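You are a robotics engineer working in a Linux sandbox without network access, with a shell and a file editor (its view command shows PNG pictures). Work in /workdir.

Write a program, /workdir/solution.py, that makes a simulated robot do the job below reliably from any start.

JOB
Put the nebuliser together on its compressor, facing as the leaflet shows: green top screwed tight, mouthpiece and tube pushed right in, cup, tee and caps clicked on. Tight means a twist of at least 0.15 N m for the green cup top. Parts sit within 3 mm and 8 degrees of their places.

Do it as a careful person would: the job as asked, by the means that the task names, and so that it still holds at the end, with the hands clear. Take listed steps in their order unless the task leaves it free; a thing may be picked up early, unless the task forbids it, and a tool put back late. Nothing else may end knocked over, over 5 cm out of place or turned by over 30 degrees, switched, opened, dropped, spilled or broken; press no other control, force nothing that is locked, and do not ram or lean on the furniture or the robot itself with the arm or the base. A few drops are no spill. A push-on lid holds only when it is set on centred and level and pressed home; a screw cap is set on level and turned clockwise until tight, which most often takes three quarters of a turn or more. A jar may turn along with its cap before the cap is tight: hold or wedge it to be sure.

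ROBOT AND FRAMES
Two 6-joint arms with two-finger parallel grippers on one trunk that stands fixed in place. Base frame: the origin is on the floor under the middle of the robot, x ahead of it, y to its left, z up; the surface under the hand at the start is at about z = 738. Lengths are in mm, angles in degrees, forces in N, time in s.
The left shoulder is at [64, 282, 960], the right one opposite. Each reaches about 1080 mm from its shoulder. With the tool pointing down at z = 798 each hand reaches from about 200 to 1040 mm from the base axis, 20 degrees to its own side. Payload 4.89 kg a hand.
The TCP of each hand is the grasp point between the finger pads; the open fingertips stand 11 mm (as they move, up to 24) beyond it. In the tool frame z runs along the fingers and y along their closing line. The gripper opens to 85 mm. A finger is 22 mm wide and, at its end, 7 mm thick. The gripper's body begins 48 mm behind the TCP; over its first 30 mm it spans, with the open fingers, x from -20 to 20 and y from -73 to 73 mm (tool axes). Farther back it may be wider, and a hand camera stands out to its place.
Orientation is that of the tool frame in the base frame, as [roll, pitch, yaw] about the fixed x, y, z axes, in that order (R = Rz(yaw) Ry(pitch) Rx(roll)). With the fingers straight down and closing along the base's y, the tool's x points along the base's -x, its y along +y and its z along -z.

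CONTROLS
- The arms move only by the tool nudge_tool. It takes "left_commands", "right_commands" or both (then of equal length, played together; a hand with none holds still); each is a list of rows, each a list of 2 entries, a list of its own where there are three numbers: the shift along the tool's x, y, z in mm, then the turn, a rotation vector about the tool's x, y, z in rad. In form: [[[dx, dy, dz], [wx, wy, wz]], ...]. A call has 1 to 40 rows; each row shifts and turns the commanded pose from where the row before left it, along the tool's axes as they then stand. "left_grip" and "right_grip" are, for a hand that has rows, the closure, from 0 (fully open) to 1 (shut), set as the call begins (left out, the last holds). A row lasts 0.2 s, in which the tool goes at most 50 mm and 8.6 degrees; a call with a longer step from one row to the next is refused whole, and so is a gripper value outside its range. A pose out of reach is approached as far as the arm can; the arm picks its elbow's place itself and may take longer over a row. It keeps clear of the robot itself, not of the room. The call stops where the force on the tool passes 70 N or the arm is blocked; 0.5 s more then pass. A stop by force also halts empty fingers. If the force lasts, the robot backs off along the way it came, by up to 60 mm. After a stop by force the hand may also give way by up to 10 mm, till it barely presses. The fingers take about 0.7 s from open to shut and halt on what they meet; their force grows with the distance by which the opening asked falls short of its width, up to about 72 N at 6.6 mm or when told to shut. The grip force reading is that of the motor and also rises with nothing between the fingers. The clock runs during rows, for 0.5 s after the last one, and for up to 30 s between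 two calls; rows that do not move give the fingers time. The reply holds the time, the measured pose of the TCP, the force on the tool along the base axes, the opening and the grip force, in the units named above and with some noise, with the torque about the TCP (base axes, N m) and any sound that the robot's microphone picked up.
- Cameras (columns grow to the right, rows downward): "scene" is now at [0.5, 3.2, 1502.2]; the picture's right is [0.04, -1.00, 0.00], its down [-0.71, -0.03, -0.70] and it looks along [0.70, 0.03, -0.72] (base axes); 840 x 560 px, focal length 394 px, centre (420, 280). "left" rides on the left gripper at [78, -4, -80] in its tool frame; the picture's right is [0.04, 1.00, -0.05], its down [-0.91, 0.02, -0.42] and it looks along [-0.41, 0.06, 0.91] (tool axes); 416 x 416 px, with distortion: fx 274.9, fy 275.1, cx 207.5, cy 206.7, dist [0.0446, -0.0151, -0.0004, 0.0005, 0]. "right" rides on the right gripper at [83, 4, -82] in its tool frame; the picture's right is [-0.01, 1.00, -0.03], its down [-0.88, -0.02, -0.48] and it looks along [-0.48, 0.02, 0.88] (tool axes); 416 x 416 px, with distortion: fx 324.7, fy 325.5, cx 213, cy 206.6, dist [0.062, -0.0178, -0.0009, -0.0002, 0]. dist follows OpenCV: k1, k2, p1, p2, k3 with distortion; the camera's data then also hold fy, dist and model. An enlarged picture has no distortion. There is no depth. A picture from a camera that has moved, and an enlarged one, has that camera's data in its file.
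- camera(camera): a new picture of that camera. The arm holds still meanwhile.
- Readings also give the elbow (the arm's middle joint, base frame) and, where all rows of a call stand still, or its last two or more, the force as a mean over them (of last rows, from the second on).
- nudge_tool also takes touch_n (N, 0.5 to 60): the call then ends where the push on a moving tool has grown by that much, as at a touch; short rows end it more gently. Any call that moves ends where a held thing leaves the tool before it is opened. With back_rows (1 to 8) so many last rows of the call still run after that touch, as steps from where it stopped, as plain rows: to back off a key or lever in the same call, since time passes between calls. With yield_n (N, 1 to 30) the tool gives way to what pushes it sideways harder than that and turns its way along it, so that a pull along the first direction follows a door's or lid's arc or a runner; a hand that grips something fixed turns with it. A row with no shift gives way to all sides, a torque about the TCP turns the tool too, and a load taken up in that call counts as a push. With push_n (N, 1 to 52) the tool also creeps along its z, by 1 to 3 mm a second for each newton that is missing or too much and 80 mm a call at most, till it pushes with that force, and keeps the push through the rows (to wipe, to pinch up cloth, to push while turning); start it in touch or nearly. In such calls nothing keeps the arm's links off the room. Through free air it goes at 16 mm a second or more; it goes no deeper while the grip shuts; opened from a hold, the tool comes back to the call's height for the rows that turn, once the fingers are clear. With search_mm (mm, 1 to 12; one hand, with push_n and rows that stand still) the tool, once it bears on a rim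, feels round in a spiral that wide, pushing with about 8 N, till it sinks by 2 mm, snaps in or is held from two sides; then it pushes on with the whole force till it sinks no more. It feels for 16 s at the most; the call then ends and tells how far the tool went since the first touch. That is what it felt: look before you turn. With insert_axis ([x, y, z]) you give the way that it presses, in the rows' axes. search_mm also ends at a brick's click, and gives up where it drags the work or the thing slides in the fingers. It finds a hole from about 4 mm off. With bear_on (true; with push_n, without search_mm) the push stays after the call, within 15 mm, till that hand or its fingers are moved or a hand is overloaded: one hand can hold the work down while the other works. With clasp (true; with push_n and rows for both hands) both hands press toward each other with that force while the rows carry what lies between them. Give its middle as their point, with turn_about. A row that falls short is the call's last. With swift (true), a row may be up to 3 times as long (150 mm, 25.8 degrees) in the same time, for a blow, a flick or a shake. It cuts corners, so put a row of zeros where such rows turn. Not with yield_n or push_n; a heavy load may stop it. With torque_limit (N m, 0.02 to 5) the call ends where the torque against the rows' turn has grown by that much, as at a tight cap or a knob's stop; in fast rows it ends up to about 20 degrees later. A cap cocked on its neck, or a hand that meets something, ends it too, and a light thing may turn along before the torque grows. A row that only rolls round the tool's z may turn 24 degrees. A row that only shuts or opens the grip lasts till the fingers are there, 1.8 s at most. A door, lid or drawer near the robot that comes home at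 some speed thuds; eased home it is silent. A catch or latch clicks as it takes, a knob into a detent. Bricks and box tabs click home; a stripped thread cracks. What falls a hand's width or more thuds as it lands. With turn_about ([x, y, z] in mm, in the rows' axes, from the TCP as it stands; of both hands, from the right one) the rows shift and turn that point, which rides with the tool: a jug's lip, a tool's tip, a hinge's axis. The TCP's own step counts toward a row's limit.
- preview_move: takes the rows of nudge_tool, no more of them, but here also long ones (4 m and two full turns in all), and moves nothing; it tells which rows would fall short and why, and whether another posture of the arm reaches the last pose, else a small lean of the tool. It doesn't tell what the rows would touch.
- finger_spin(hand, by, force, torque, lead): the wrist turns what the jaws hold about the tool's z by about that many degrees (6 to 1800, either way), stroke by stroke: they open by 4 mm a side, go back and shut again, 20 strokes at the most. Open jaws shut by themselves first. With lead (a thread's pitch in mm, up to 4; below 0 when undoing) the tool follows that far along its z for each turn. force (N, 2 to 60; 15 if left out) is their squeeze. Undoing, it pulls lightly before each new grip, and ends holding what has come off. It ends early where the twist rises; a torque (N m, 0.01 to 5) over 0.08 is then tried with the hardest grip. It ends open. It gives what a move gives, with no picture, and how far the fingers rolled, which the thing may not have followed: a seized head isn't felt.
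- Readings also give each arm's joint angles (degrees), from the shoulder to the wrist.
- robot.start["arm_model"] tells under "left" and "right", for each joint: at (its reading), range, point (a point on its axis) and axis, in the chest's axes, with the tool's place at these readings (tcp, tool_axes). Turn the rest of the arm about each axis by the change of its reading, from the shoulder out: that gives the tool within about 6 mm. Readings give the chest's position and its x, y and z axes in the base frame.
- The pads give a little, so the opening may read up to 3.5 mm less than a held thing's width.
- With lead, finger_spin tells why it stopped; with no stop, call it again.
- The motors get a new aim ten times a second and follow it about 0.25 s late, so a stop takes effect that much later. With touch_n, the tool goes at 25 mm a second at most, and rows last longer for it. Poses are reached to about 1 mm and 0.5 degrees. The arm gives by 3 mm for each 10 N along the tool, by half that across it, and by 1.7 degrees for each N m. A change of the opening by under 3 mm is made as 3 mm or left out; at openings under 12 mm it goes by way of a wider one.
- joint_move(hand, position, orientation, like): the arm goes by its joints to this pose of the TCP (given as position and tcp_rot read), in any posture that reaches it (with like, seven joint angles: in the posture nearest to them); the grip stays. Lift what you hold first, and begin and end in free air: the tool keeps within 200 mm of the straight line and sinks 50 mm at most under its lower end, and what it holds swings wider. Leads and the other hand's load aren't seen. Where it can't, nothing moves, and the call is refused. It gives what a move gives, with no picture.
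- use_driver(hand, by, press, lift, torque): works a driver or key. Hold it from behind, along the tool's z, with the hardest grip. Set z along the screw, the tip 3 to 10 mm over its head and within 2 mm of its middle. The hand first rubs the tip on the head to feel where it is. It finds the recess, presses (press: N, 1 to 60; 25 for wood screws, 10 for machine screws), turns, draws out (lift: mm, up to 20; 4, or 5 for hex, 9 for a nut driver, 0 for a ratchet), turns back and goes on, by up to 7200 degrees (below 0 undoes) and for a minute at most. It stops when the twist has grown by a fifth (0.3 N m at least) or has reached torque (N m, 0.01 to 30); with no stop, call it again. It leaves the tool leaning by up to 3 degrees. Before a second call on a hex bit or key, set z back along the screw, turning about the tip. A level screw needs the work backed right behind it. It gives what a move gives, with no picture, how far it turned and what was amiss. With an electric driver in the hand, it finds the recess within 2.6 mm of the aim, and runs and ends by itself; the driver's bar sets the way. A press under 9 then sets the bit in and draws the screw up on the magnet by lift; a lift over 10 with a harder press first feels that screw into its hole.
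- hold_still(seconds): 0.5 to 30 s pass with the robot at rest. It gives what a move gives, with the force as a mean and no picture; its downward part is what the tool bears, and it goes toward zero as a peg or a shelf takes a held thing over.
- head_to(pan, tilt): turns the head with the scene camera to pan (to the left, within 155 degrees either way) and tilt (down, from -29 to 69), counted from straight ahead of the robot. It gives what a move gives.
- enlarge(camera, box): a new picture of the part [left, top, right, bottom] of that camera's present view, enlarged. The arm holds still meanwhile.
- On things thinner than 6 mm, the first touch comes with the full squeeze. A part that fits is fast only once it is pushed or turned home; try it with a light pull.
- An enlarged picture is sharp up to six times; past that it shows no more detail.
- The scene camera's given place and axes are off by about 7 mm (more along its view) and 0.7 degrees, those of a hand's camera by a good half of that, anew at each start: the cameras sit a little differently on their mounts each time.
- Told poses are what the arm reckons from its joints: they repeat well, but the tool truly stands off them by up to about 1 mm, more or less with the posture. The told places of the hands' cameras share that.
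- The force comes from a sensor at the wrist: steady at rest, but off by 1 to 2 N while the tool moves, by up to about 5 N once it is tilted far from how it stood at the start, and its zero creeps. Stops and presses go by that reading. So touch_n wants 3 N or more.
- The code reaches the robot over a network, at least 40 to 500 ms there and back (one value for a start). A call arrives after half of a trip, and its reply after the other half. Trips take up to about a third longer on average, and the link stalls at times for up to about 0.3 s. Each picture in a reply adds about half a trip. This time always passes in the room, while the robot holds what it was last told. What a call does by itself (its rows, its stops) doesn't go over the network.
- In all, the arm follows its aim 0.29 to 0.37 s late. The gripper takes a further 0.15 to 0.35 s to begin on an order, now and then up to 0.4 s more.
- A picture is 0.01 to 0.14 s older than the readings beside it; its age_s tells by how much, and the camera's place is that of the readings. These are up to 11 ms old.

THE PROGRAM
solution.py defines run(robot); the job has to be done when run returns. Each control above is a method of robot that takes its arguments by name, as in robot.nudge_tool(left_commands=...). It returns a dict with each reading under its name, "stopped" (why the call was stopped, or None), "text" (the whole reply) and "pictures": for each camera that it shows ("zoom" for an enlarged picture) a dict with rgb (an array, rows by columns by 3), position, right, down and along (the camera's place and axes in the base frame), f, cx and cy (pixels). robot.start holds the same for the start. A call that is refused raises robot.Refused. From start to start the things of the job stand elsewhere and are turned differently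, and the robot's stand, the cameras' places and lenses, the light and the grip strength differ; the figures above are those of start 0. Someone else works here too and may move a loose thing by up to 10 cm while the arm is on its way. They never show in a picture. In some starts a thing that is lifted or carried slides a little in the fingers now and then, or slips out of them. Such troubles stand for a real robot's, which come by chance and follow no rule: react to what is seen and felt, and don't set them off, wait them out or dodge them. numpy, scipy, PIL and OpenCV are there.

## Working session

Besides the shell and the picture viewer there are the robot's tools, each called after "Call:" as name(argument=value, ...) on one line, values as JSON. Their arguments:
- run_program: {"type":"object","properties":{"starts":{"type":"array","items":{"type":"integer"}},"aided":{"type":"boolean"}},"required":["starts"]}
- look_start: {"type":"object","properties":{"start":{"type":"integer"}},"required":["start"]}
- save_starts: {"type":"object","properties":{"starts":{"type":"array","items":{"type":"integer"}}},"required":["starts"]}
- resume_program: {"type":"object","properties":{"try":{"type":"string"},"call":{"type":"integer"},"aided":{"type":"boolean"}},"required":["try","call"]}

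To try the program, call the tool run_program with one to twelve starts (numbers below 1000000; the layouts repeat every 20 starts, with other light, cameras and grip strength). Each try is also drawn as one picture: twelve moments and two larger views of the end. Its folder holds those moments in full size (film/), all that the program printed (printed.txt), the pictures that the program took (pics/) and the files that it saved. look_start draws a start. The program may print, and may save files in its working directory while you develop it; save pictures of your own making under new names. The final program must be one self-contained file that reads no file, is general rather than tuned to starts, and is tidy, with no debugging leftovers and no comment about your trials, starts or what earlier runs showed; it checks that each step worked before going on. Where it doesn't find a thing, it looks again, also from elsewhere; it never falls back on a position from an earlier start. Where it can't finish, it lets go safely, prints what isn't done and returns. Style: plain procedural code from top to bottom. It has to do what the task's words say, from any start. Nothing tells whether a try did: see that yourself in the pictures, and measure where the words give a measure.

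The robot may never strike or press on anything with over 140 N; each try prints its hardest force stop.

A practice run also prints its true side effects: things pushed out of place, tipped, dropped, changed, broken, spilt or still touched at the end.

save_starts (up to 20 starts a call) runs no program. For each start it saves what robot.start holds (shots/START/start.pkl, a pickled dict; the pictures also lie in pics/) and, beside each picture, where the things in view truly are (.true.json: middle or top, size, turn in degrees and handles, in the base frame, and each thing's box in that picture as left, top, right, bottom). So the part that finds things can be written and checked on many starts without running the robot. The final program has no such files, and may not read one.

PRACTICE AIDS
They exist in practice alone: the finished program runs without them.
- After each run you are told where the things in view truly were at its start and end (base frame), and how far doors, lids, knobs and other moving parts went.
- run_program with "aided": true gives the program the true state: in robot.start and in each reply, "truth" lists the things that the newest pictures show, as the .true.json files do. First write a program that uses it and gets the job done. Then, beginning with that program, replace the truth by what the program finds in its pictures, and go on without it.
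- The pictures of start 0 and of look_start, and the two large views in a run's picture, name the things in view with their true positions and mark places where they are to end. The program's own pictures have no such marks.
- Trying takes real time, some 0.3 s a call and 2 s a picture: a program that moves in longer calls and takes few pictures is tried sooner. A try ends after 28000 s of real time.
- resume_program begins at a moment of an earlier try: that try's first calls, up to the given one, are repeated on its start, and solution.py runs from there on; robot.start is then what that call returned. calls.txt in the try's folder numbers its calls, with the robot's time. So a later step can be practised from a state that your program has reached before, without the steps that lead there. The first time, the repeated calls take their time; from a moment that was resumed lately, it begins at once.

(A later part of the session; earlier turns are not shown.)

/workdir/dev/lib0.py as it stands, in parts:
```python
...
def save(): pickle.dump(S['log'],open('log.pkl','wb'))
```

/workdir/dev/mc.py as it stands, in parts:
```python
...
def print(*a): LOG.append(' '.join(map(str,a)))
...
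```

View /workdir/runs/049_start509/film.png

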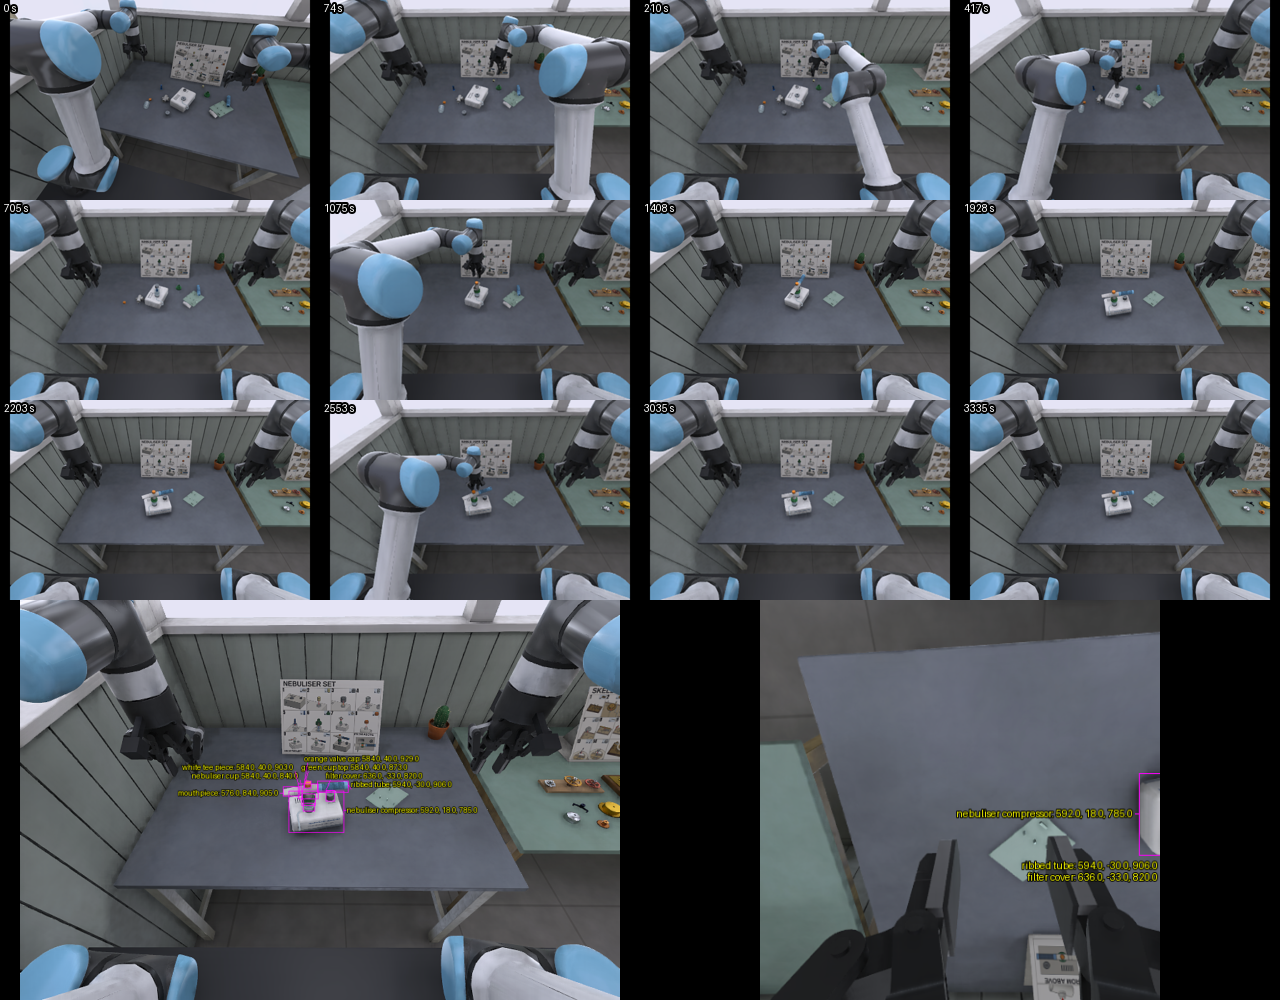

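```bash
cd /workdir && ls runs/049_start509/pics | grep png | sort -n | tr '\n' ' ' | cut -c1-4000; echo; head -c 600 runs/049_start509/calls.txt
```

```text
000_left.png 000_right.png 000_scene.png 009_scene.png 010_zoom.png 011_zoom.png 012_zoom.png 013_zoom.png 014_zoom.png 015_zoom.png 021_zoom.png 024_zoom.png 030_zoom.png 036_zoom.png 042_zoom.png 051_zoom.png 054_zoom.png 060_zoom.png 066_zoom.png 072_zoom.png 076_scene.png 077_zoom.png 078_zoom.png 079_zoom.png 080_zoom.png 081_zoom.png 082_zoom.png 089_zoom.png 095_zoom.png 101_zoom.png 110_zoom.png 116_zoom.png 126_zoom.png 131_zoom.png 141_zoom.png 146_zoom.png 156_zoom.png 161_zoom.png 167_zoom.png 172_zoom.png 178_zoom.png 183_zoom.png 192_zoom.png 198_zoom.png 207_zoom.png 212_zoom.png 221_zoom.png 226_zoom.png 232_zoom.png 237_zoom.png 246_zoom.png 256_zoom.png 262_zoom.png 264_zoom.png 293_zoom.png 298_zoom.png 306_zoom.png 317_zoom.png 323_zoom.png 325_zoom.png 391_zoom.png 396_zoom.png 405_zoom.png 415_zoom.png 421_zoom.png 442_zoom.png 448_zoom.png 456_zoom.png 467_zoom.png 472_zoom.png 474_zoom.png 522_zoom.png 527_zoom.png 535_zoom.png 546_zoom.png 551_zoom.png 553_zoom.png 591_zoom.png 596_zoom.png 605_zoom.png 615_zoom.png 620_zoom.png 622_zoom.png 686_zoom.png 691_zoom.png 702_zoom.png 709_zoom.png 714_zoom.png 732_zoom.png 738_zoom.png 746_zoom.png 753_zoom.png 758_zoom.png 760_zoom.png 809_zoom.png 814_zoom.png 823_zoom.png 833_zoom.png 838_zoom.png 840_zoom.png 890_zoom.png 895_zoom.png 903_zoom.png 910_zoom.png 915_zoom.png 920_zoom.png 924_zoom.png 993_zoom.png 998_zoom.png 1007_zoom.png 1017_zoom.png 1022_zoom.png 1027_zoom.png 1031_zoom.png 1114_zoom.png 1120_zoom.png 1124_scene.png 1125_zoom.png 1126_zoom.png 1127_zoom.png 1128_zoom.png 1129_zoom.png 1130_zoom.png 1135_zoom.png 1140_zoom.png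 1145_zoom.png 1153_zoom.png 1157_scene.png 1158_zoom.png 1159_zoom.png 1160_zoom.png 1161_zoom.png 1162_zoom.png 1163_zoom.png 1168_zoom.png 1173_zoom.png 1178_zoom.png 1183_zoom.png 1191_zoom.png 1196_zoom.png 1204_zoom.png 1212_zoom.png 1220_zoom.png 1226_zoom.png 1234_zoom.png 1242_zoom.png 1250_zoom.png 1255_zoom.png 1260_zoom.png 1265_zoom.png 1273_zoom.png 1281_zoom.png 1289_zoom.png 1294_zoom.png 1299_scene.png 1300_zoom.png 1301_zoom.png 1302_zoom.png 1303_zoom.png 1304_zoom.png 1305_zoom.png 1310_zoom.png 1315_zoom.png 1320_zoom.png 1325_zoom.png 1333_zoom.png 1338_zoom.png 1343_zoom.png 1349_zoom.png 1357_zoom.png 1365_zoom.png 1370_zoom.png 1375_zoom.png 1380_zoom.png 1385_zoom.png 1390_zoom.png 1398_zoom.png 1406_zoom.png 1411_zoom.png 1416_zoom.png 1425_zoom.png 1430_zoom.png 1438_zoom.png 1446_zoom.png 1454_zoom.png 1459_zoom.png 1467_zoom.png 1475_zoom.png 1483_zoom.png 1488_zoom.png 1493_scene.png 1494_zoom.png 1495_zoom.png 1496_zoom.png 1497_zoom.png 1498_zoom.png 1499_zoom.png 1504_zoom.png 1509_zoom.png 1514_zoom.png 1519_zoom.png 1527_zoom.png 1532_zoom.png 1537_zoom.png 1542_zoom.png 1550_zoom.png 1559_zoom.png 1564_zoom.png 1572_zoom.png 1580_zoom.png 1585_zoom.png 1590_zoom.png 1598_zoom.png 1603_zoom.png 1611_zoom.png 1616_zoom.png 1624_zoom.png 1629_zoom.png 1638_zoom.png 1646_zoom.png 1651_zoom.png 1661_zoom.png 1669_zoom.png 1674_zoom.png 1678_scene.png 1679_zoom.png 1680_zoom.png 1681_zoom.png 1682_zoom.png 1683_zoom.png 1684_zoom.png 1689_zoom.png 1697_zoom.png 1702_zoom.png 1707_zoom.png 1712_zoom.png 1720_zoom.png 1728_zoom.png 1733_zoom.png 1738_zoom.png 1743_zoom.png 1753_zoom.png 1761_zoom.png 1767_zoom.png 1772_zoom.png 1777_zoom.png 1782_zoom.png 1790_zoom.png 1795_zoom.png 1803_zoom.png 1811_zoom.png 1816_zoom.png 1824_zoom.png 1832_zoom.png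 1837_zoom.png 1841_scene.png 1842_zoom.png 1843_zoom.png 1844_zoom.png 1845_zoom.png 1846_zoom.png 1847_zoom.png 1852_zoom.png 1860_zoom.png 1865_zoom.png 1870_zoom.png 1875_zoom.png 1883_zoom.png 1891_zoom.png 1896_zoom.png 1904_zoom.png 1912_zoom.png 1917_zoom.png 1922_zoom.png 1930_zoom.png 1935_zoom.png 1941_zoom.png 1946_zoom.png 1954_zoom.png 1962_zoom.png 1967_zoom.png 1975_zoom.png 1983_zoom.png 1988_zoom.png 1992_scene.png 1993_zoom.png 1994_zoom.png 1995_zoom.png 1996_zoom.png 1997_zoom.png 1998_zoom.png 2003_zoom.png 2008_zoom.

1 1.4 s head_to
2 1.7 s preview_move
3 2.0 s preview_move
4 4.5 s nudge_tool
5 4.8 s preview_move
6 5.1 s preview_move
7 7.3 s nudge_tool
8 7.5 s camera
9 8.0 s enlarge
10 8.4 s enlarge
11 8.8 s enlarge
12 9.2 s enlarge
13 9.7 s enlarge
14 10.1 s enlarge
15 19.0 s preview_move
16 19.2 s preview_move
17 21.9 s nudge_tool
18 23.1 s nudge_tool
19 23.4 s enlarge
20 27.3 s nudge_tool
21 27.6 s enlarge
22 28.0 s preview_move
23 28.4 s preview_move
24 31.3 s nudge_tool
25 32.4 s nudge_tool
26 32.7 s enlarge
27 33.1 s preview_move
28 33.4 s preview_move
29 36.7 s nudge_tool
30 37.9 s nudge_tool
31 38.
```

```bash
cd /workdir && sed -n 1015,1200p runs/049_start509/calls.txt | awk '{printf "%s:%s:%s ", $1,$2,substr($4,1,3)}'; echo; python3 - <<'E'
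from PIL import Image, ImageDraw
names=['1022','1027','1031','1114','1120','1126','1135','1140','1145','1153','1159','1168']
W=420
im=Image.new('RGB',(W*4,W*3))
for i,n in enumerate(names):
    a=Image.open(f'/workdir/runs/049_start509/pics/{n}_zoom.png'); a.thumbnail((W,W))
    ImageDraw.Draw(a).text((5,5),n,fill='yellow')
    im.paste(a,((i%4)*W,(i//4)*W))
im.save('/tmp/m.png')
E
```

```text
1015:1347.7:nud 1016:1348.8:nud 1017:1349.9:nud 1018:1351.2:nud 1019:1352.3:nud 1020:1353.5:nud 1021:1354.6:nud 1022:1355.8:nud 1023:1356.9:nud 1024:1358.0:nud 1025:1359.1:nud 1026:1360.3:nud 1027:1361.4:nud 1028:1362.5:nud 1029:1363.7:nud 1030:1364.8:nud 1031:1366.0:nud 1032:1367.1:nud 1033:1368.2:nud 1034:1369.3:nud 1035:1370.4:nud 1036:1371.5:nud 1037:1372.7:nud 1038:1373.8:nud 1039:1374.9:nud 1040:1376.1:nud 1041:1377.2:nud 1042:1378.7:nud 1043:1380.6:nud 1044:1381.7:nud 1045:1383.2:nud 1046:1385.1:nud 1047:1385.4:pre 1048:1385.7:pre 1049:1389.3:nud 1050:1389.6:pre 1051:1389.9:pre 1052:1391.1:nud 1053:1392.2:nud 1054:1392.5:enl 1055:1392.9:pre 1056:1393.2:pre 1057:1396.5:nud 1058:1397.7:nud 1059:1398.0:enl 1060:1404.6:pre 1061:1405.0:pre 1062:1408.1:nud 1063:1408.3:cam 1064:1408.8:enl 1065:1409.2:enl 1066:1409.7:enl 1067:1410.1:enl 1068:1410.5:enl 1069:1411.1:enl 1070:1413.9:pre 1071:1414.2:pre 1072:1417.0:nud 1073:1419.0:nud 1074:1419.2:enl 1075:1422.1:pre 1076:1422.4:pre 1077:1424.9:nud 1078:1426.0:nud 1079:1426.3:enl 1080:1426.7:pre 1081:1427.0:pre 1082:1431.2:nud 1083:1432.3:nud 1084:1432.5:enl 1085:1462.5:pre 1086:1462.8:pre 1087:1465.7:nud 1088:1467.8:nud 1089:1468.1:pre 1090:1472.1:nud 1091:1473.2:nud 1092:1473.5:enl 1093:1474.1:pre 1094:1474.4:pre 1095:1477.5:nud 1096:1477.8:cam 1097:1478.2:enl 1098:1478.6:enl 1099:1479.1:enl 1100:1479.5:enl 1101:1480.0:enl 1102:1480.5:enl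 1103:1481.1:pre 1104:1481.4:pre 1105:1484.1:nud 1106:1485.2:nud 1107:1485.5:enl 1108:1489.6:pre 1109:1489.9:pre 1110:1492.6:nud 1111:1493.7:nud 1112:1494.0:enl 1113:1494.4:pre 1114:1494.7:pre 1115:1498.0:nud 1116:1499.2:nud 1117:1499.4:enl 1118:1501.5:pre 1119:1501.8:pre 1120:1505.0:nud 1121:1506.2:nud 1122:1506.5:enl 1123:1508.2:pre 1124:1508.5:pre 1125:1511.8:nud 1126:1512.1:pre 1127:1512.4:pre 1128:1515.9:nud 1129:1517.0:nud 1130:1517.3:enl 1131:1517.8:pre 1132:1518.0:pre 1133:1521.5:nud 1134:1522.6:nud 1135:1522.9:enl 1136:1525.1:pre 1137:1525.4:pre 1138:1528.8:nud 1139:1529.1:pre 1140:1529.4:pre 1141:1532.8:nud 1142:1533.9:nud 1143:1534.2:enl 1144:1534.8:pre 1145:1535.1:pre 1146:1538.6:nud 1147:1538.9:pre 1148:1539.2:pre 1149:1542.6:nud 1150:1544.6:nud 1151:1544.9:enl 1152:1545.5:pre 1153:1545.8:pre 1154:1548.5:nud 1155:1548.8:pre 1156:1549.1:pre 1157:1552.2:nud 1158:1553.3:nud 1159:1553.6:enl 1160:1554.3:pre 1161:1554.6:pre 1162:1556.9:nud 1163:1558.0:nud 1164:1558.3:enl 1165:1558.9:pre 1166:1559.2:pre 1167:1562.4:nud 1168:1562.7:pre 1169:1563.0:pre 1170:1565.9:nud 1171:1567.0:nud 1172:1567.3:enl 1173:1567.9:pre 1174:1568.2:pre 1175:1571.2:nud 1176:1571.5:pre 1177:1571.8:pre 1178:1575.3:nud 1179:1577.3:nud 1180:1577.6:enl 1181:1580.6:pre 1182:1580.9:pre 1183:1583.6:nud 1184:1583.9:pre 1185:1584.2:pre 1186:1587.5:nud 1187:1588.6:nud 1188:1588.9:enl 1189:1589.3:pre 1190:1589.6:pre 1191:1593.0:nud 1192:1594.1:nud 1193:1594.4:enl 1194:1596.4:pre 1195:1596.7:pre 1196:1598.7:nud 1197:1599.8:nud 1198:1600.0:enl 1199:1600.5:pre 1200:1600.8:pre 
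```

View /tmp/m.png

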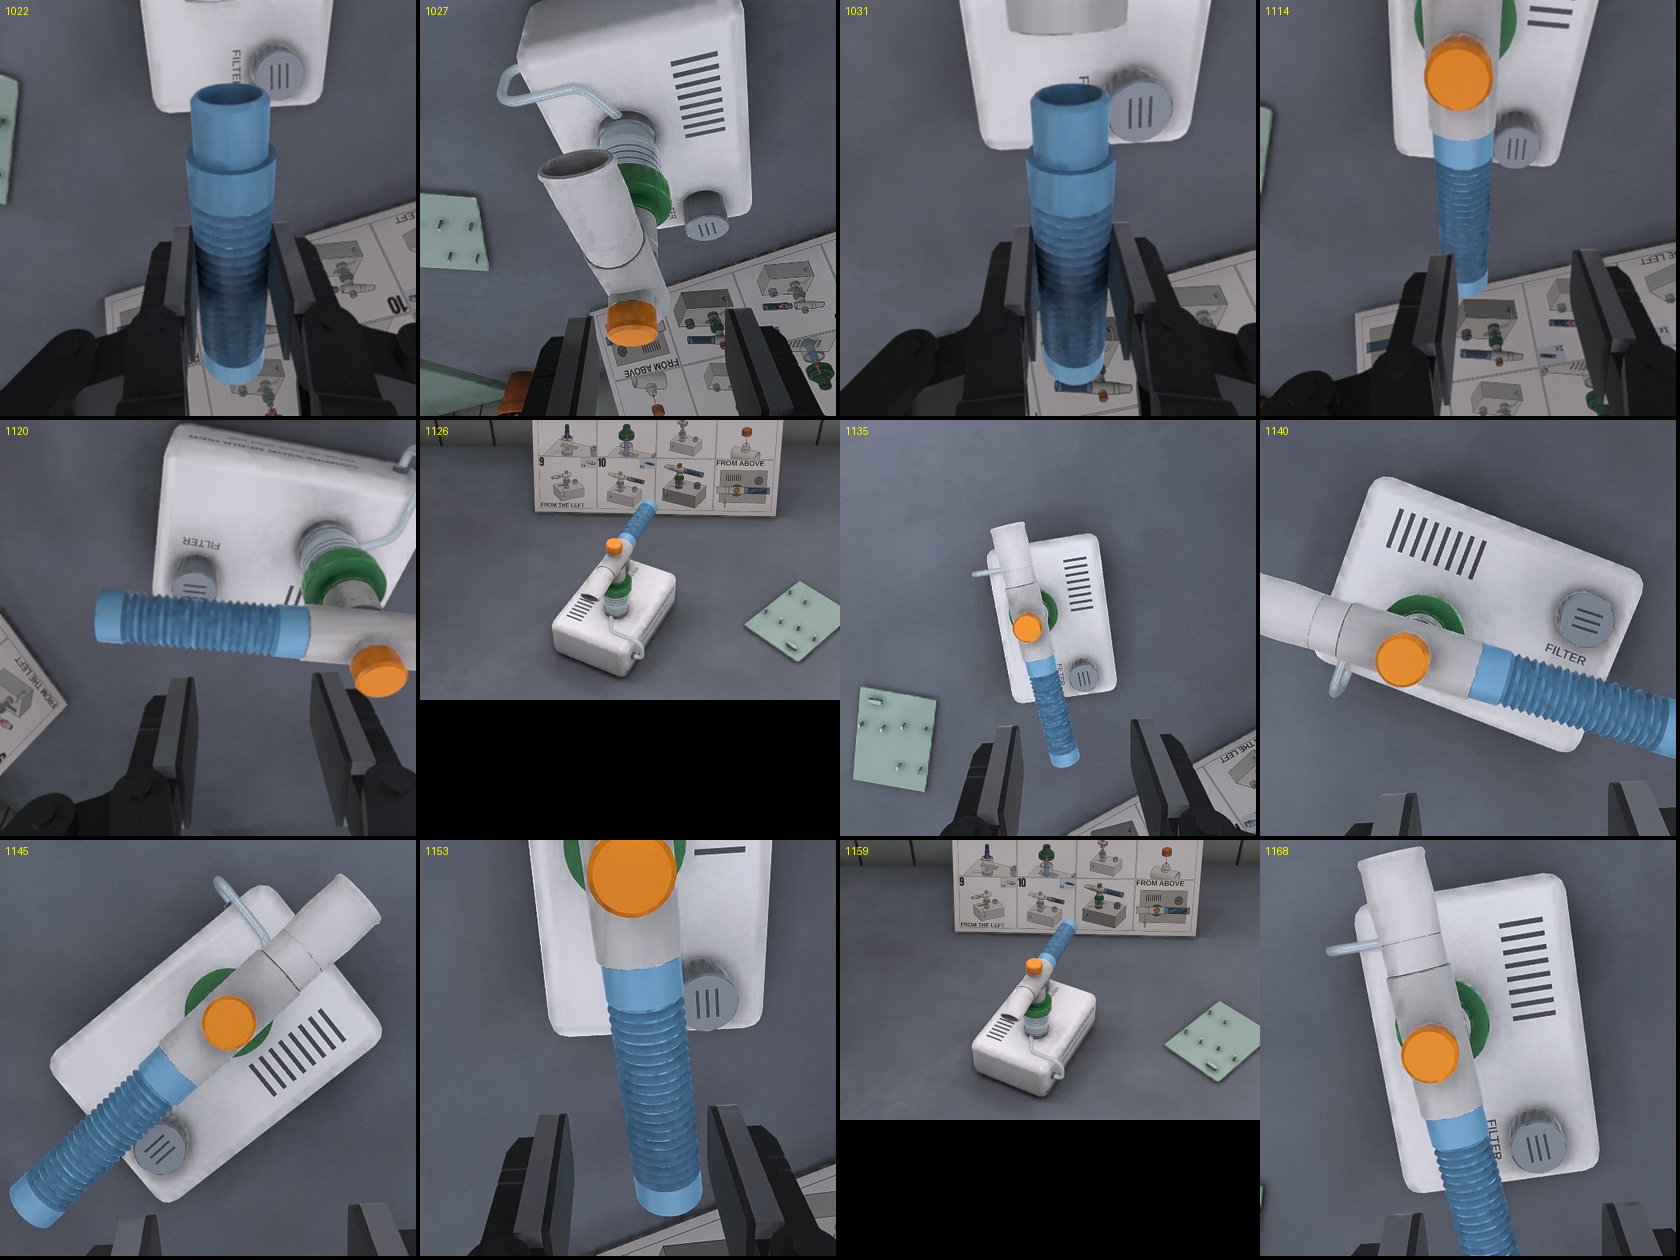

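```bash
cd /workdir && cat dev/p1_arm.py
```

```text
# ---------------------------------------------------------------- the arms and what is in their way

def call(control, **arguments):
    """Use a control, keep its readings, and listen for parts that click on or pop off."""
    reply = getattr(job['robot'], control)(**arguments)
    job['clicks due'] += ('pop' in reply['text']) - ('snap' in reply['text'])
    if 'left_position' in reply:
        job['readings'] = reply
    return reply


def reading(hand, name):
    return np.array(job['readings'][f'{hand}_{name}'], float)


def tool_pose(hand):
    return reading(hand, 'position'), Rotation.from_euler('xyz', reading(hand, 'tcp_rot'), degrees=True).as_matrix()


def arm_lengths(hand):
    model = job['robot'].start['arm_model'][hand]
    p, axis = np.array(model['point']), np.array(model['axis'])
    return {'base': p[0] + job['robot'].start['chest position'], 'offset': (p[5] - p[0]) @ axis[1],
            'upper': norm(np.cross(p[3] - p[1], axis[1])), 'fore': norm(p[4] - p[3]),
            'wrist': abs((p[6] - p[5]) @ axis[5]), 'tool': abs((model['tcp'] - p[5]) @ axis[6]),
            'range': np.array(model['range'])[[0, 1, 3, 4, 5, 6]]}


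def posture(hand, pose):
    """Joint angles and the links as balls (x, y, z, radius) for a tool pose; None if out of reach."""
    arm, side, (P, R) = job['arm'][hand], SIDE[hand], pose
    z = R[:, 2]
    wrist = P - z * arm['tool']
    w = wrist - arm['base']
    if np.hypot(w[0], w[1]) < abs(arm['offset']) + 60:
        return None
    heading = np.arctan2(w[1], w[0]) - np.arcsin(arm['offset'] / np.hypot(w[0], w[1]))
    ahead = np.array([np.cos(heading), np.sin(heading), 0])
    across = np.array([-ahead[1], ahead[0], 0])
    pitch = np.arctan2(-z @ ahead, -z[2])
    link = np.cos(pitch) * ahead - np.sin(pitch) * UP
    out, up = (w - arm['wrist'] * link) @ np.array([ahead, UP]).T
    cosine = (out ** 2 + up ** 2 - arm['upper'] ** 2 - arm['fore'] ** 2) / (2 * arm['upper'] * arm['fore'])
    if abs(cosine) > 0.975 or abs(z @ across) > 0.94:
        return None
    bend = np.arccos(cosine)
    lift = np.arctan2(out, up) - np.arctan2(arm['fore'] * np.sin(bend), arm['upper'] + arm['fore'] * cosine)
    angles = np.degrees([-side * heading, lift, bend, lift + bend - pitch, np.pi / 2 + np.arcsin(side * z @ across),
                         -side * np.arctan2(link @ R[:, 1], -link @ R[:, 0])])
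    if np.any(angles < arm['range'][:, 0] + 6) or np.any(angles > arm['range'][:, 1] - 8):
        return None
    elbow = arm['base'] + arm['upper'] * (np.sin(lift) * ahead + np.cos(lift) * UP)
    fore_end = arm['base'] + out * ahead + up * UP
    balls = [(*(elbow + (fore_end - elbow) * t), 58) for t in np.linspace(0, 1, 7)]
    balls += [(*(fore_end + across * arm['offset'] * t), 55) for t in (-0.2, 0.5, 1)]
    balls += [(*(wrist - link * (arm['wrist'] + 30)), 52), (*wrist, 55), (*(wrist - z * 30), 52)]
    return angles, np.array(balls)


def tip_reach(gap):
    """How far the fingertips stand beyond the TCP at this opening."""
    return np.interp(gap, [0, 25, 47, 65, 85], [24, 23.7, 21.7, 18, 11])


def hand_balls(pose, gap):
    """The gripper and its camera as balls."""
    half, tip = gap / 2, tip_reach(gap)
    finger = [(x, half + 3.5, tip - 3.6, 3.8) for x in (-7.5, 0, 7.5)]
    finger += [(x, half + 7, tip - back, 7.3) for x in (-4.5, 4.5) for back in (11, 19, 27, 35)]
    finger += [(0, half + 12, tip - 47, 14), (0, half + 23, tip - 50, 13), (0, half / 2 + 42, tip / 2 - 63, 17),
               (0, half / 2 + 12, -52, 19), (0, half / 4 + 50, -82, 17)]
    body = [(0, 0, -70, 22), (0, 24, -88, 22), (0, -24, -88, 22), (80, 0, -100, 25), (55, 2, -122, 15),
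            (-42, 0, -100, 20)] + [(0, 0, z, 42) for z in (-130, -160, -190)]
    balls = np.vstack([finger, np.array(finger) * [1, -1, 1, 1], body])
    return np.c_[balls[:, :3] @ pose[1].T + pose[0], balls[:, 3]]


def size_of(name):
    """Length and greatest radius of a part."""
    return np.max(SECTIONS[name] + (TEE_PEG if name == 'tee' else []), axis=0) * job['scale']


def middle_of(name, pose):
    return pose[0] + pose[1][:, 2] * size_of(name)[0] / 2


def blocks_of(name, pose):
    P, R = pose
    s = job['scale']
    if name == 'compressor':
        return [block(P + R @ CASE_MIDDLE * s, R, CASE_HALF * s - [8, 8, 0], 8),
                block(P + R @ [-41, -42, -14] * s, R, np.array([11, 30, 23]) * s),
                block(P + UP * 4 * s, R, [0, 0, 4 * s], 18.5 * s), block(P + UP * 10 * s, R, [0, 0, 10 * s], 5 * s),
                block(P + R @ SOCKET_AT * s, R, [0, 0, 9.5 * s], 12.5 * s)]
    if name == 'rack':
        pieces = [(UP * RACK_HALF, RACK_HALF), RACK_BAR]
        pieces += [((x, y, RACK_HEIGHT / 2), (3, 1.6, RACK_HEIGHT / 2)) for x, y in RACK_PEGS]
        return [block(P + R @ middle * s, R, np.array(half) * s) for middle, half in pieces]
    barrels = np.array([(12.9, 23.3), (20.7, 15.4), (37.9, 10.7)]) * s if name == 'top' else [size_of(name)]
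    solids = [block(P + R[:, 2] * length / 2, R, [0, 0, length / 2], radius) for length, radius in barrels]
    if name == 'tee':
        solids.append(block(P + R[:, 2] * TEE_PIPE_HEIGHT * s, R[:, [1, 2, 0]], [0, 0, 31.1 * s], 14.2 * s))
    return solids


def obstacles(but=()):
    things = [b for name, pose in job['poses'].items() if name not in but for b in blocks_of(name, pose)]
    return things + [b for name, b in job['room'].items() if name not in but]


def load_balls(hand, pose):
    if not job['held'][hand]:
        return np.zeros((0, 4))
    name, in_hand = job['held'][hand]
    return np.array([(*(middle + axes[:, 2] * t * max(half[2] - 0.6 * radius, 0)), radius * 1.1)
                     for middle, axes, half, radius in blocks_of(name, compose(pose, in_hand))
                     for t in np.linspace(-1, 1, 5)])


def arm_balls(hand, pose, gap):
    found = posture(hand, pose)
    return None if found is None else np.vstack([hand_balls(pose, gap), found[1]])


def whole_arm(hand):
    """An arm as it stands, with what it holds."""
    pose, gap = job['aim'][hand], reading(hand, 'finger_gap')
    balls = arm_balls(hand, pose, gap)
    return np.vstack([hand_balls(pose, gap) if balls is None else balls, load_balls(hand, pose)])


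def ball_gap(a, b):
    return (norm(a[:, None, :3] - b[None, :, :3]) - a[:, None, 3] - b[None, :, 3]).min()


def room_left(points, solids):
    """The distance of each point from the nearest of the blocks."""
    middle, axes, half, radius = map(np.array, zip(*solids))
    return block_distance((middle[:, None], axes, half[:, None], radius[:, None]), points).min(0)


def clearance(hand, pose, gap=None, but=(), loaded=False):
    """Least distance of the arm in this pose from the room, the things and the other arm."""
    balls = arm_balls(hand, pose, reading(hand, 'finger_gap') if gap is None else gap)
    if balls is None:
        return -999.0
    balls[:, 3] += np.clip(balls[:, 3] - 10, 0, 45) * 0.3
    over_table = (balls[:, 2] - balls[:, 3])[balls[:, 3] > 10].min() - job['table']
    if loaded:
        balls = np.vstack([balls, load_balls(hand, pose)])
    return min(over_table, (room_left(balls[:, :3], obstacles(but)) - balls[:, 3]).min(),
               ball_gap(balls, whole_arm(OTHER[hand])) - 10)


# ---------------------------------------------------------------- moving

def commands(hand, poses):
    steps = [compose(inverse(a), b) for a, b in zip([job['aim'][hand]] + poses, poses)]
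    return {f'{hand}_commands': [[P.tolist(), rotvec(R).tolist()] for P, R in steps]}


def send(hand, poses, **options):
    """Take the tool through poses, a row each."""
    while poses:
        batch, poses = poses[:40], poses[40:]
        reply = call('nudge_tool', **commands(hand, batch), **options)
        job['aim'][hand] = batch[-1]
        astray = norm(reading(hand, 'wrist_force')) < 7 and apart(job['aim'][hand], tool_pose(hand)) > 8
        if reply['stopped'] or 'push_n' in options or astray:
            job['aim'][hand] = tool_pose(hand)
        if 'left the tool' in (reply['stopped'] or ''):
            if job['held'][hand]:
                name, job['held'][hand] = job['held'][hand][0], None
                raise Setback(f'the {name} slipped out of the fingers')
            poses = batch[np.argmin([apart(pose, job['aim'][hand]) for pose in batch]):] + poses
        elif reply['stopped']:
            break
    return reply


def line(a, b, step=45.0, degrees=7.5):
    w = rotvec(b[1] @ a[1].T)
    n = int(max(norm(b[0] - a[0]) / step, np.degrees(norm(w)) / degrees)) + 1
    return [(a[0] + (b[0] - a[0]) * t, rotation(w * t) @ a[1]) for t in np.arange(1, n + 1) / n]


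def glide(hand, pose, step=20.0, **options):
    return send(hand, line(job['aim'][hand], pose, step), **options)


def shift(hand, by, step=20.0, **options):
    return glide(hand, shifted(job['aim'][hand], by), step, **options)


def stay(hand, rows=2, **options):
    return send(hand, [job['aim'][hand]] * rows, **options)


def set_gap(hand, gap):
    return stay(hand, 1, **{f'{hand}_grip': float(np.clip(1 - gap / FULL_GAP, 0, 1))})


def settle(hand, pose, within=0.45):
    """Go straight to a pose and trim what the joints' friction leaves over."""
    glide(hand, pose)
    for _ in range(4):
        P, R = tool_pose(hand)
        w = rotvec(pose[1] @ R.T)
        if norm(pose[0] - P) < within and norm(w) < 0.008:
            break
        glide(hand, (job['aim'][hand][0] + (pose[0] - P) * 0.7, rotation(w * 0.5) @ job['aim'][hand][1]))


def backed(pose, by):
    return shifted(pose, -pose[1][:, 2] * by)


def tare(hand):
    stay(hand, 3)
    job['tare'][hand] = reading(hand, 'wrist_force'), reading(hand, 'wrist_torque')


def felt(hand):
    return reading(hand, 'wrist_force') - job['tare'][hand][0]


def give(hand, force):
    """How far the arm gives under a force."""
    z = job['aim'][hand][1][:, 2]
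    return 0.16 * force + 0.2 * z * (force @ z)


def hold_against():
    """Bring a bracing hand back along the compressor to where it took hold, bearing down a little."""
    for hand, place in job['bracing'].items():
        way = job['poses']['compressor'][1][:, 0]
        for _ in range(3):
            off, force = (place - tool_pose(hand)[0]) @ way, felt(hand)
            if abs(off) > 0.6:
                aside = force - way * (force @ way) - 4 * UP
                shift(hand, give(hand, way * np.clip(7 * off, -8, 8) + 0.4 * aside))


def ease(hand):
    """Give way till the tool hardly presses; against a bracing hand, only as fast as that can follow."""
    for _ in range(16 if job['bracing'] else 8):
        force = felt(hand)
        if norm(force) < 2.5:
            break
        shift(hand, give(hand, force * min(8 / norm(force), 1) if job['bracing'] else force), 4)
        hold_against()
    job['aim'][hand] = tool_pose(hand)


def advance(hand, goal, way, most, beyond):
    """Push toward a pose in small steps, yielding sideways, up to a force or a click; gives how far short it ends."""
    due = job['clicks due']
    for _ in range(60):
        to_go, force = goal[0] - tool_pose(hand)[0], felt(hand)
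        short, thrust = to_go @ way, -force @ way
        if short < -beyond or thrust > most or job['clicks due'] < due:
            break
        aside = force + way * thrust
        trim = 0.08 * aside if norm(aside) > 2 else 0.4 * (to_go - way * short)
        shift(hand, way * (2.5 if 10 < thrust < most - 10 and not job['bracing'] else 1.5) + trim)
        hold_against()
    return short


def leg(hand, a, b):
    """A straight way between two poses, with the roll going the way round that the wrist allows."""
    ends = [posture(hand, pose) for pose in (a, b)]
    if None in ends:
        return None if ends[1] is None else line(a, b)
    tilt = rotvec(swing(a[1][:, 2], b[1][:, 2]))
    roll = np.degrees(rotvec((rotation(tilt) @ a[1]).T @ b[1])[2])
    by_joints = SIDE[hand] * ((ends[1][0][0] - ends[0][0][0]) - (ends[1][0][5] - ends[0][0][5]))
    roll += 360 * np.round((by_joints - roll) / 360)
    step = 30 if job['held'][hand] else 45
    n = int(max(norm(b[0] - a[0]) / step, np.hypot(np.degrees(norm(tilt)), roll) / 8)) + 1
    return [(a[0] + (b[0] - a[0]) * t, rotation(tilt * t) @ a[1] @ turn(UP, roll * t)) for t in np.arange(1, n + 1) / n]


def ways_out(hand, pose):
    """Poses by which the hand may leave a pose or come to it: above it, behind it, or toward the arm's side or base."""
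    rises = np.unique(np.maximum(job['table'] + np.arange(60, 350, 70) - pose[0][2], 0))
    inward = unit((job['arm'][hand]['base'] - pose[0]) * [1, 1, 0])
    aside = [EY * SIDE[hand] * 150 + UP * 50, inward * 80 + UP * 160]
    return [shifted(pose, by) for by in [*np.outer(rises, UP), *aside]] + [backed(pose, 150)]


def in_reach(hand, poses):
    every = len(poses) // 40 + 1
    return 'fall short' not in call('preview_move', **commands(hand, poses[::-every][::-1]))['text']


def route(hand, goal, margin=25):
    """The shortest clear way to a pose: straight, or by detours at its ends, or round by the arm's resting place."""
    here = job['aim'][hand]
    ends = [(pose[0], min(clearance(hand, pose, loaded=True) - 3, 10)) for pose in (here, goal)]
    ways = [[here, goal]] + [[here, out, *via, back, goal] for via in ([], [resting_pose(hand)])
                             for out in ways_out(hand, here) for back in ways_out(hand, goal)]
    for way in sorted(ways, key=lambda way: norm(np.diff([P for P, _ in way], axis=0)).sum() + len(way)):
        legs = [leg(hand, a, b) for a, b in zip(way, way[1:])]
        if None in legs:
            continue
        poses = [pose for part in legs for pose in part]
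        if all(clearance(hand, pose, loaded=True) > min(margin, *(c + 0.1 * norm((pose[0] - P)[:2]) for P, c in ends))
               for pose in poses) and in_reach(hand, poses):
            return poses
    return None


def travel(hand, goal):
    """Go to a pose by a clear way; once a hand has met something unforeseen, both feel their way for a while."""
    for _ in range(3):
        poses = route(hand, goal) or route(hand, goal, 10)
        if poses is None:
            raise Setback(f'no clear way for the {hand} hand')
        reply = send(hand, poses, touch_n=20) if job['bumped'] else send(hand, poses)
        if reply['stopped']:
            job['bumped'] = True
            raise Setback(f"the {hand} hand was stopped: {reply['stopped']}")
        if norm(tool_pose(hand)[0] - goal[0]) < 4.5:
            return
        job['aim'][hand] = tool_pose(hand)
    raise Setback(f'the {hand} hand fell short')


def resting_pose(hand):
    return np.array([400.0, 300 * SIDE[hand] - 30, job['table'] + 420]), pointing_down()


def rest(hand):
    """Draw an arm back, after the other one has made room if it is in the way."""
    other = OTHER[hand]
    if apart(job['aim'][hand], resting_pose(hand)) > 20:
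        if not job['held'][other] and not route(hand, resting_pose(hand)):
            travel(other, shifted(resting_pose(other), UP * 130 + EY * SIDE[other] * 40))
        travel(hand, resting_pose(hand))
```

```bash
cd /workdir && python3 - <<'E'
from PIL import Image, ImageDraw
import glob,os
fs=sorted(glob.glob('/workdir/runs/049_start509/pics/*_zoom.png'),key=lambda f:int(os.path.basename(f).split('_')[0]))
fs=[f for f in fs if 1170<int(os.path.basename(f).split('_')[0])<1500]
W=200
n=8
im=Image.new('RGB',(W*n,W*((len(fs)+n-1)//n)))
for i,f in enumerate(fs):
    a=Image.open(f); a.thumbnail((W,W))
    ImageDraw.Draw(a).text((5,5),os.path.basename(f)[:4],fill='yellow')
    im.paste(a,((i%n)*W,(i//n)*W))
im.save('/tmp/m.png'); print(im.size)
E
```

```text
(1600, 1600)
```

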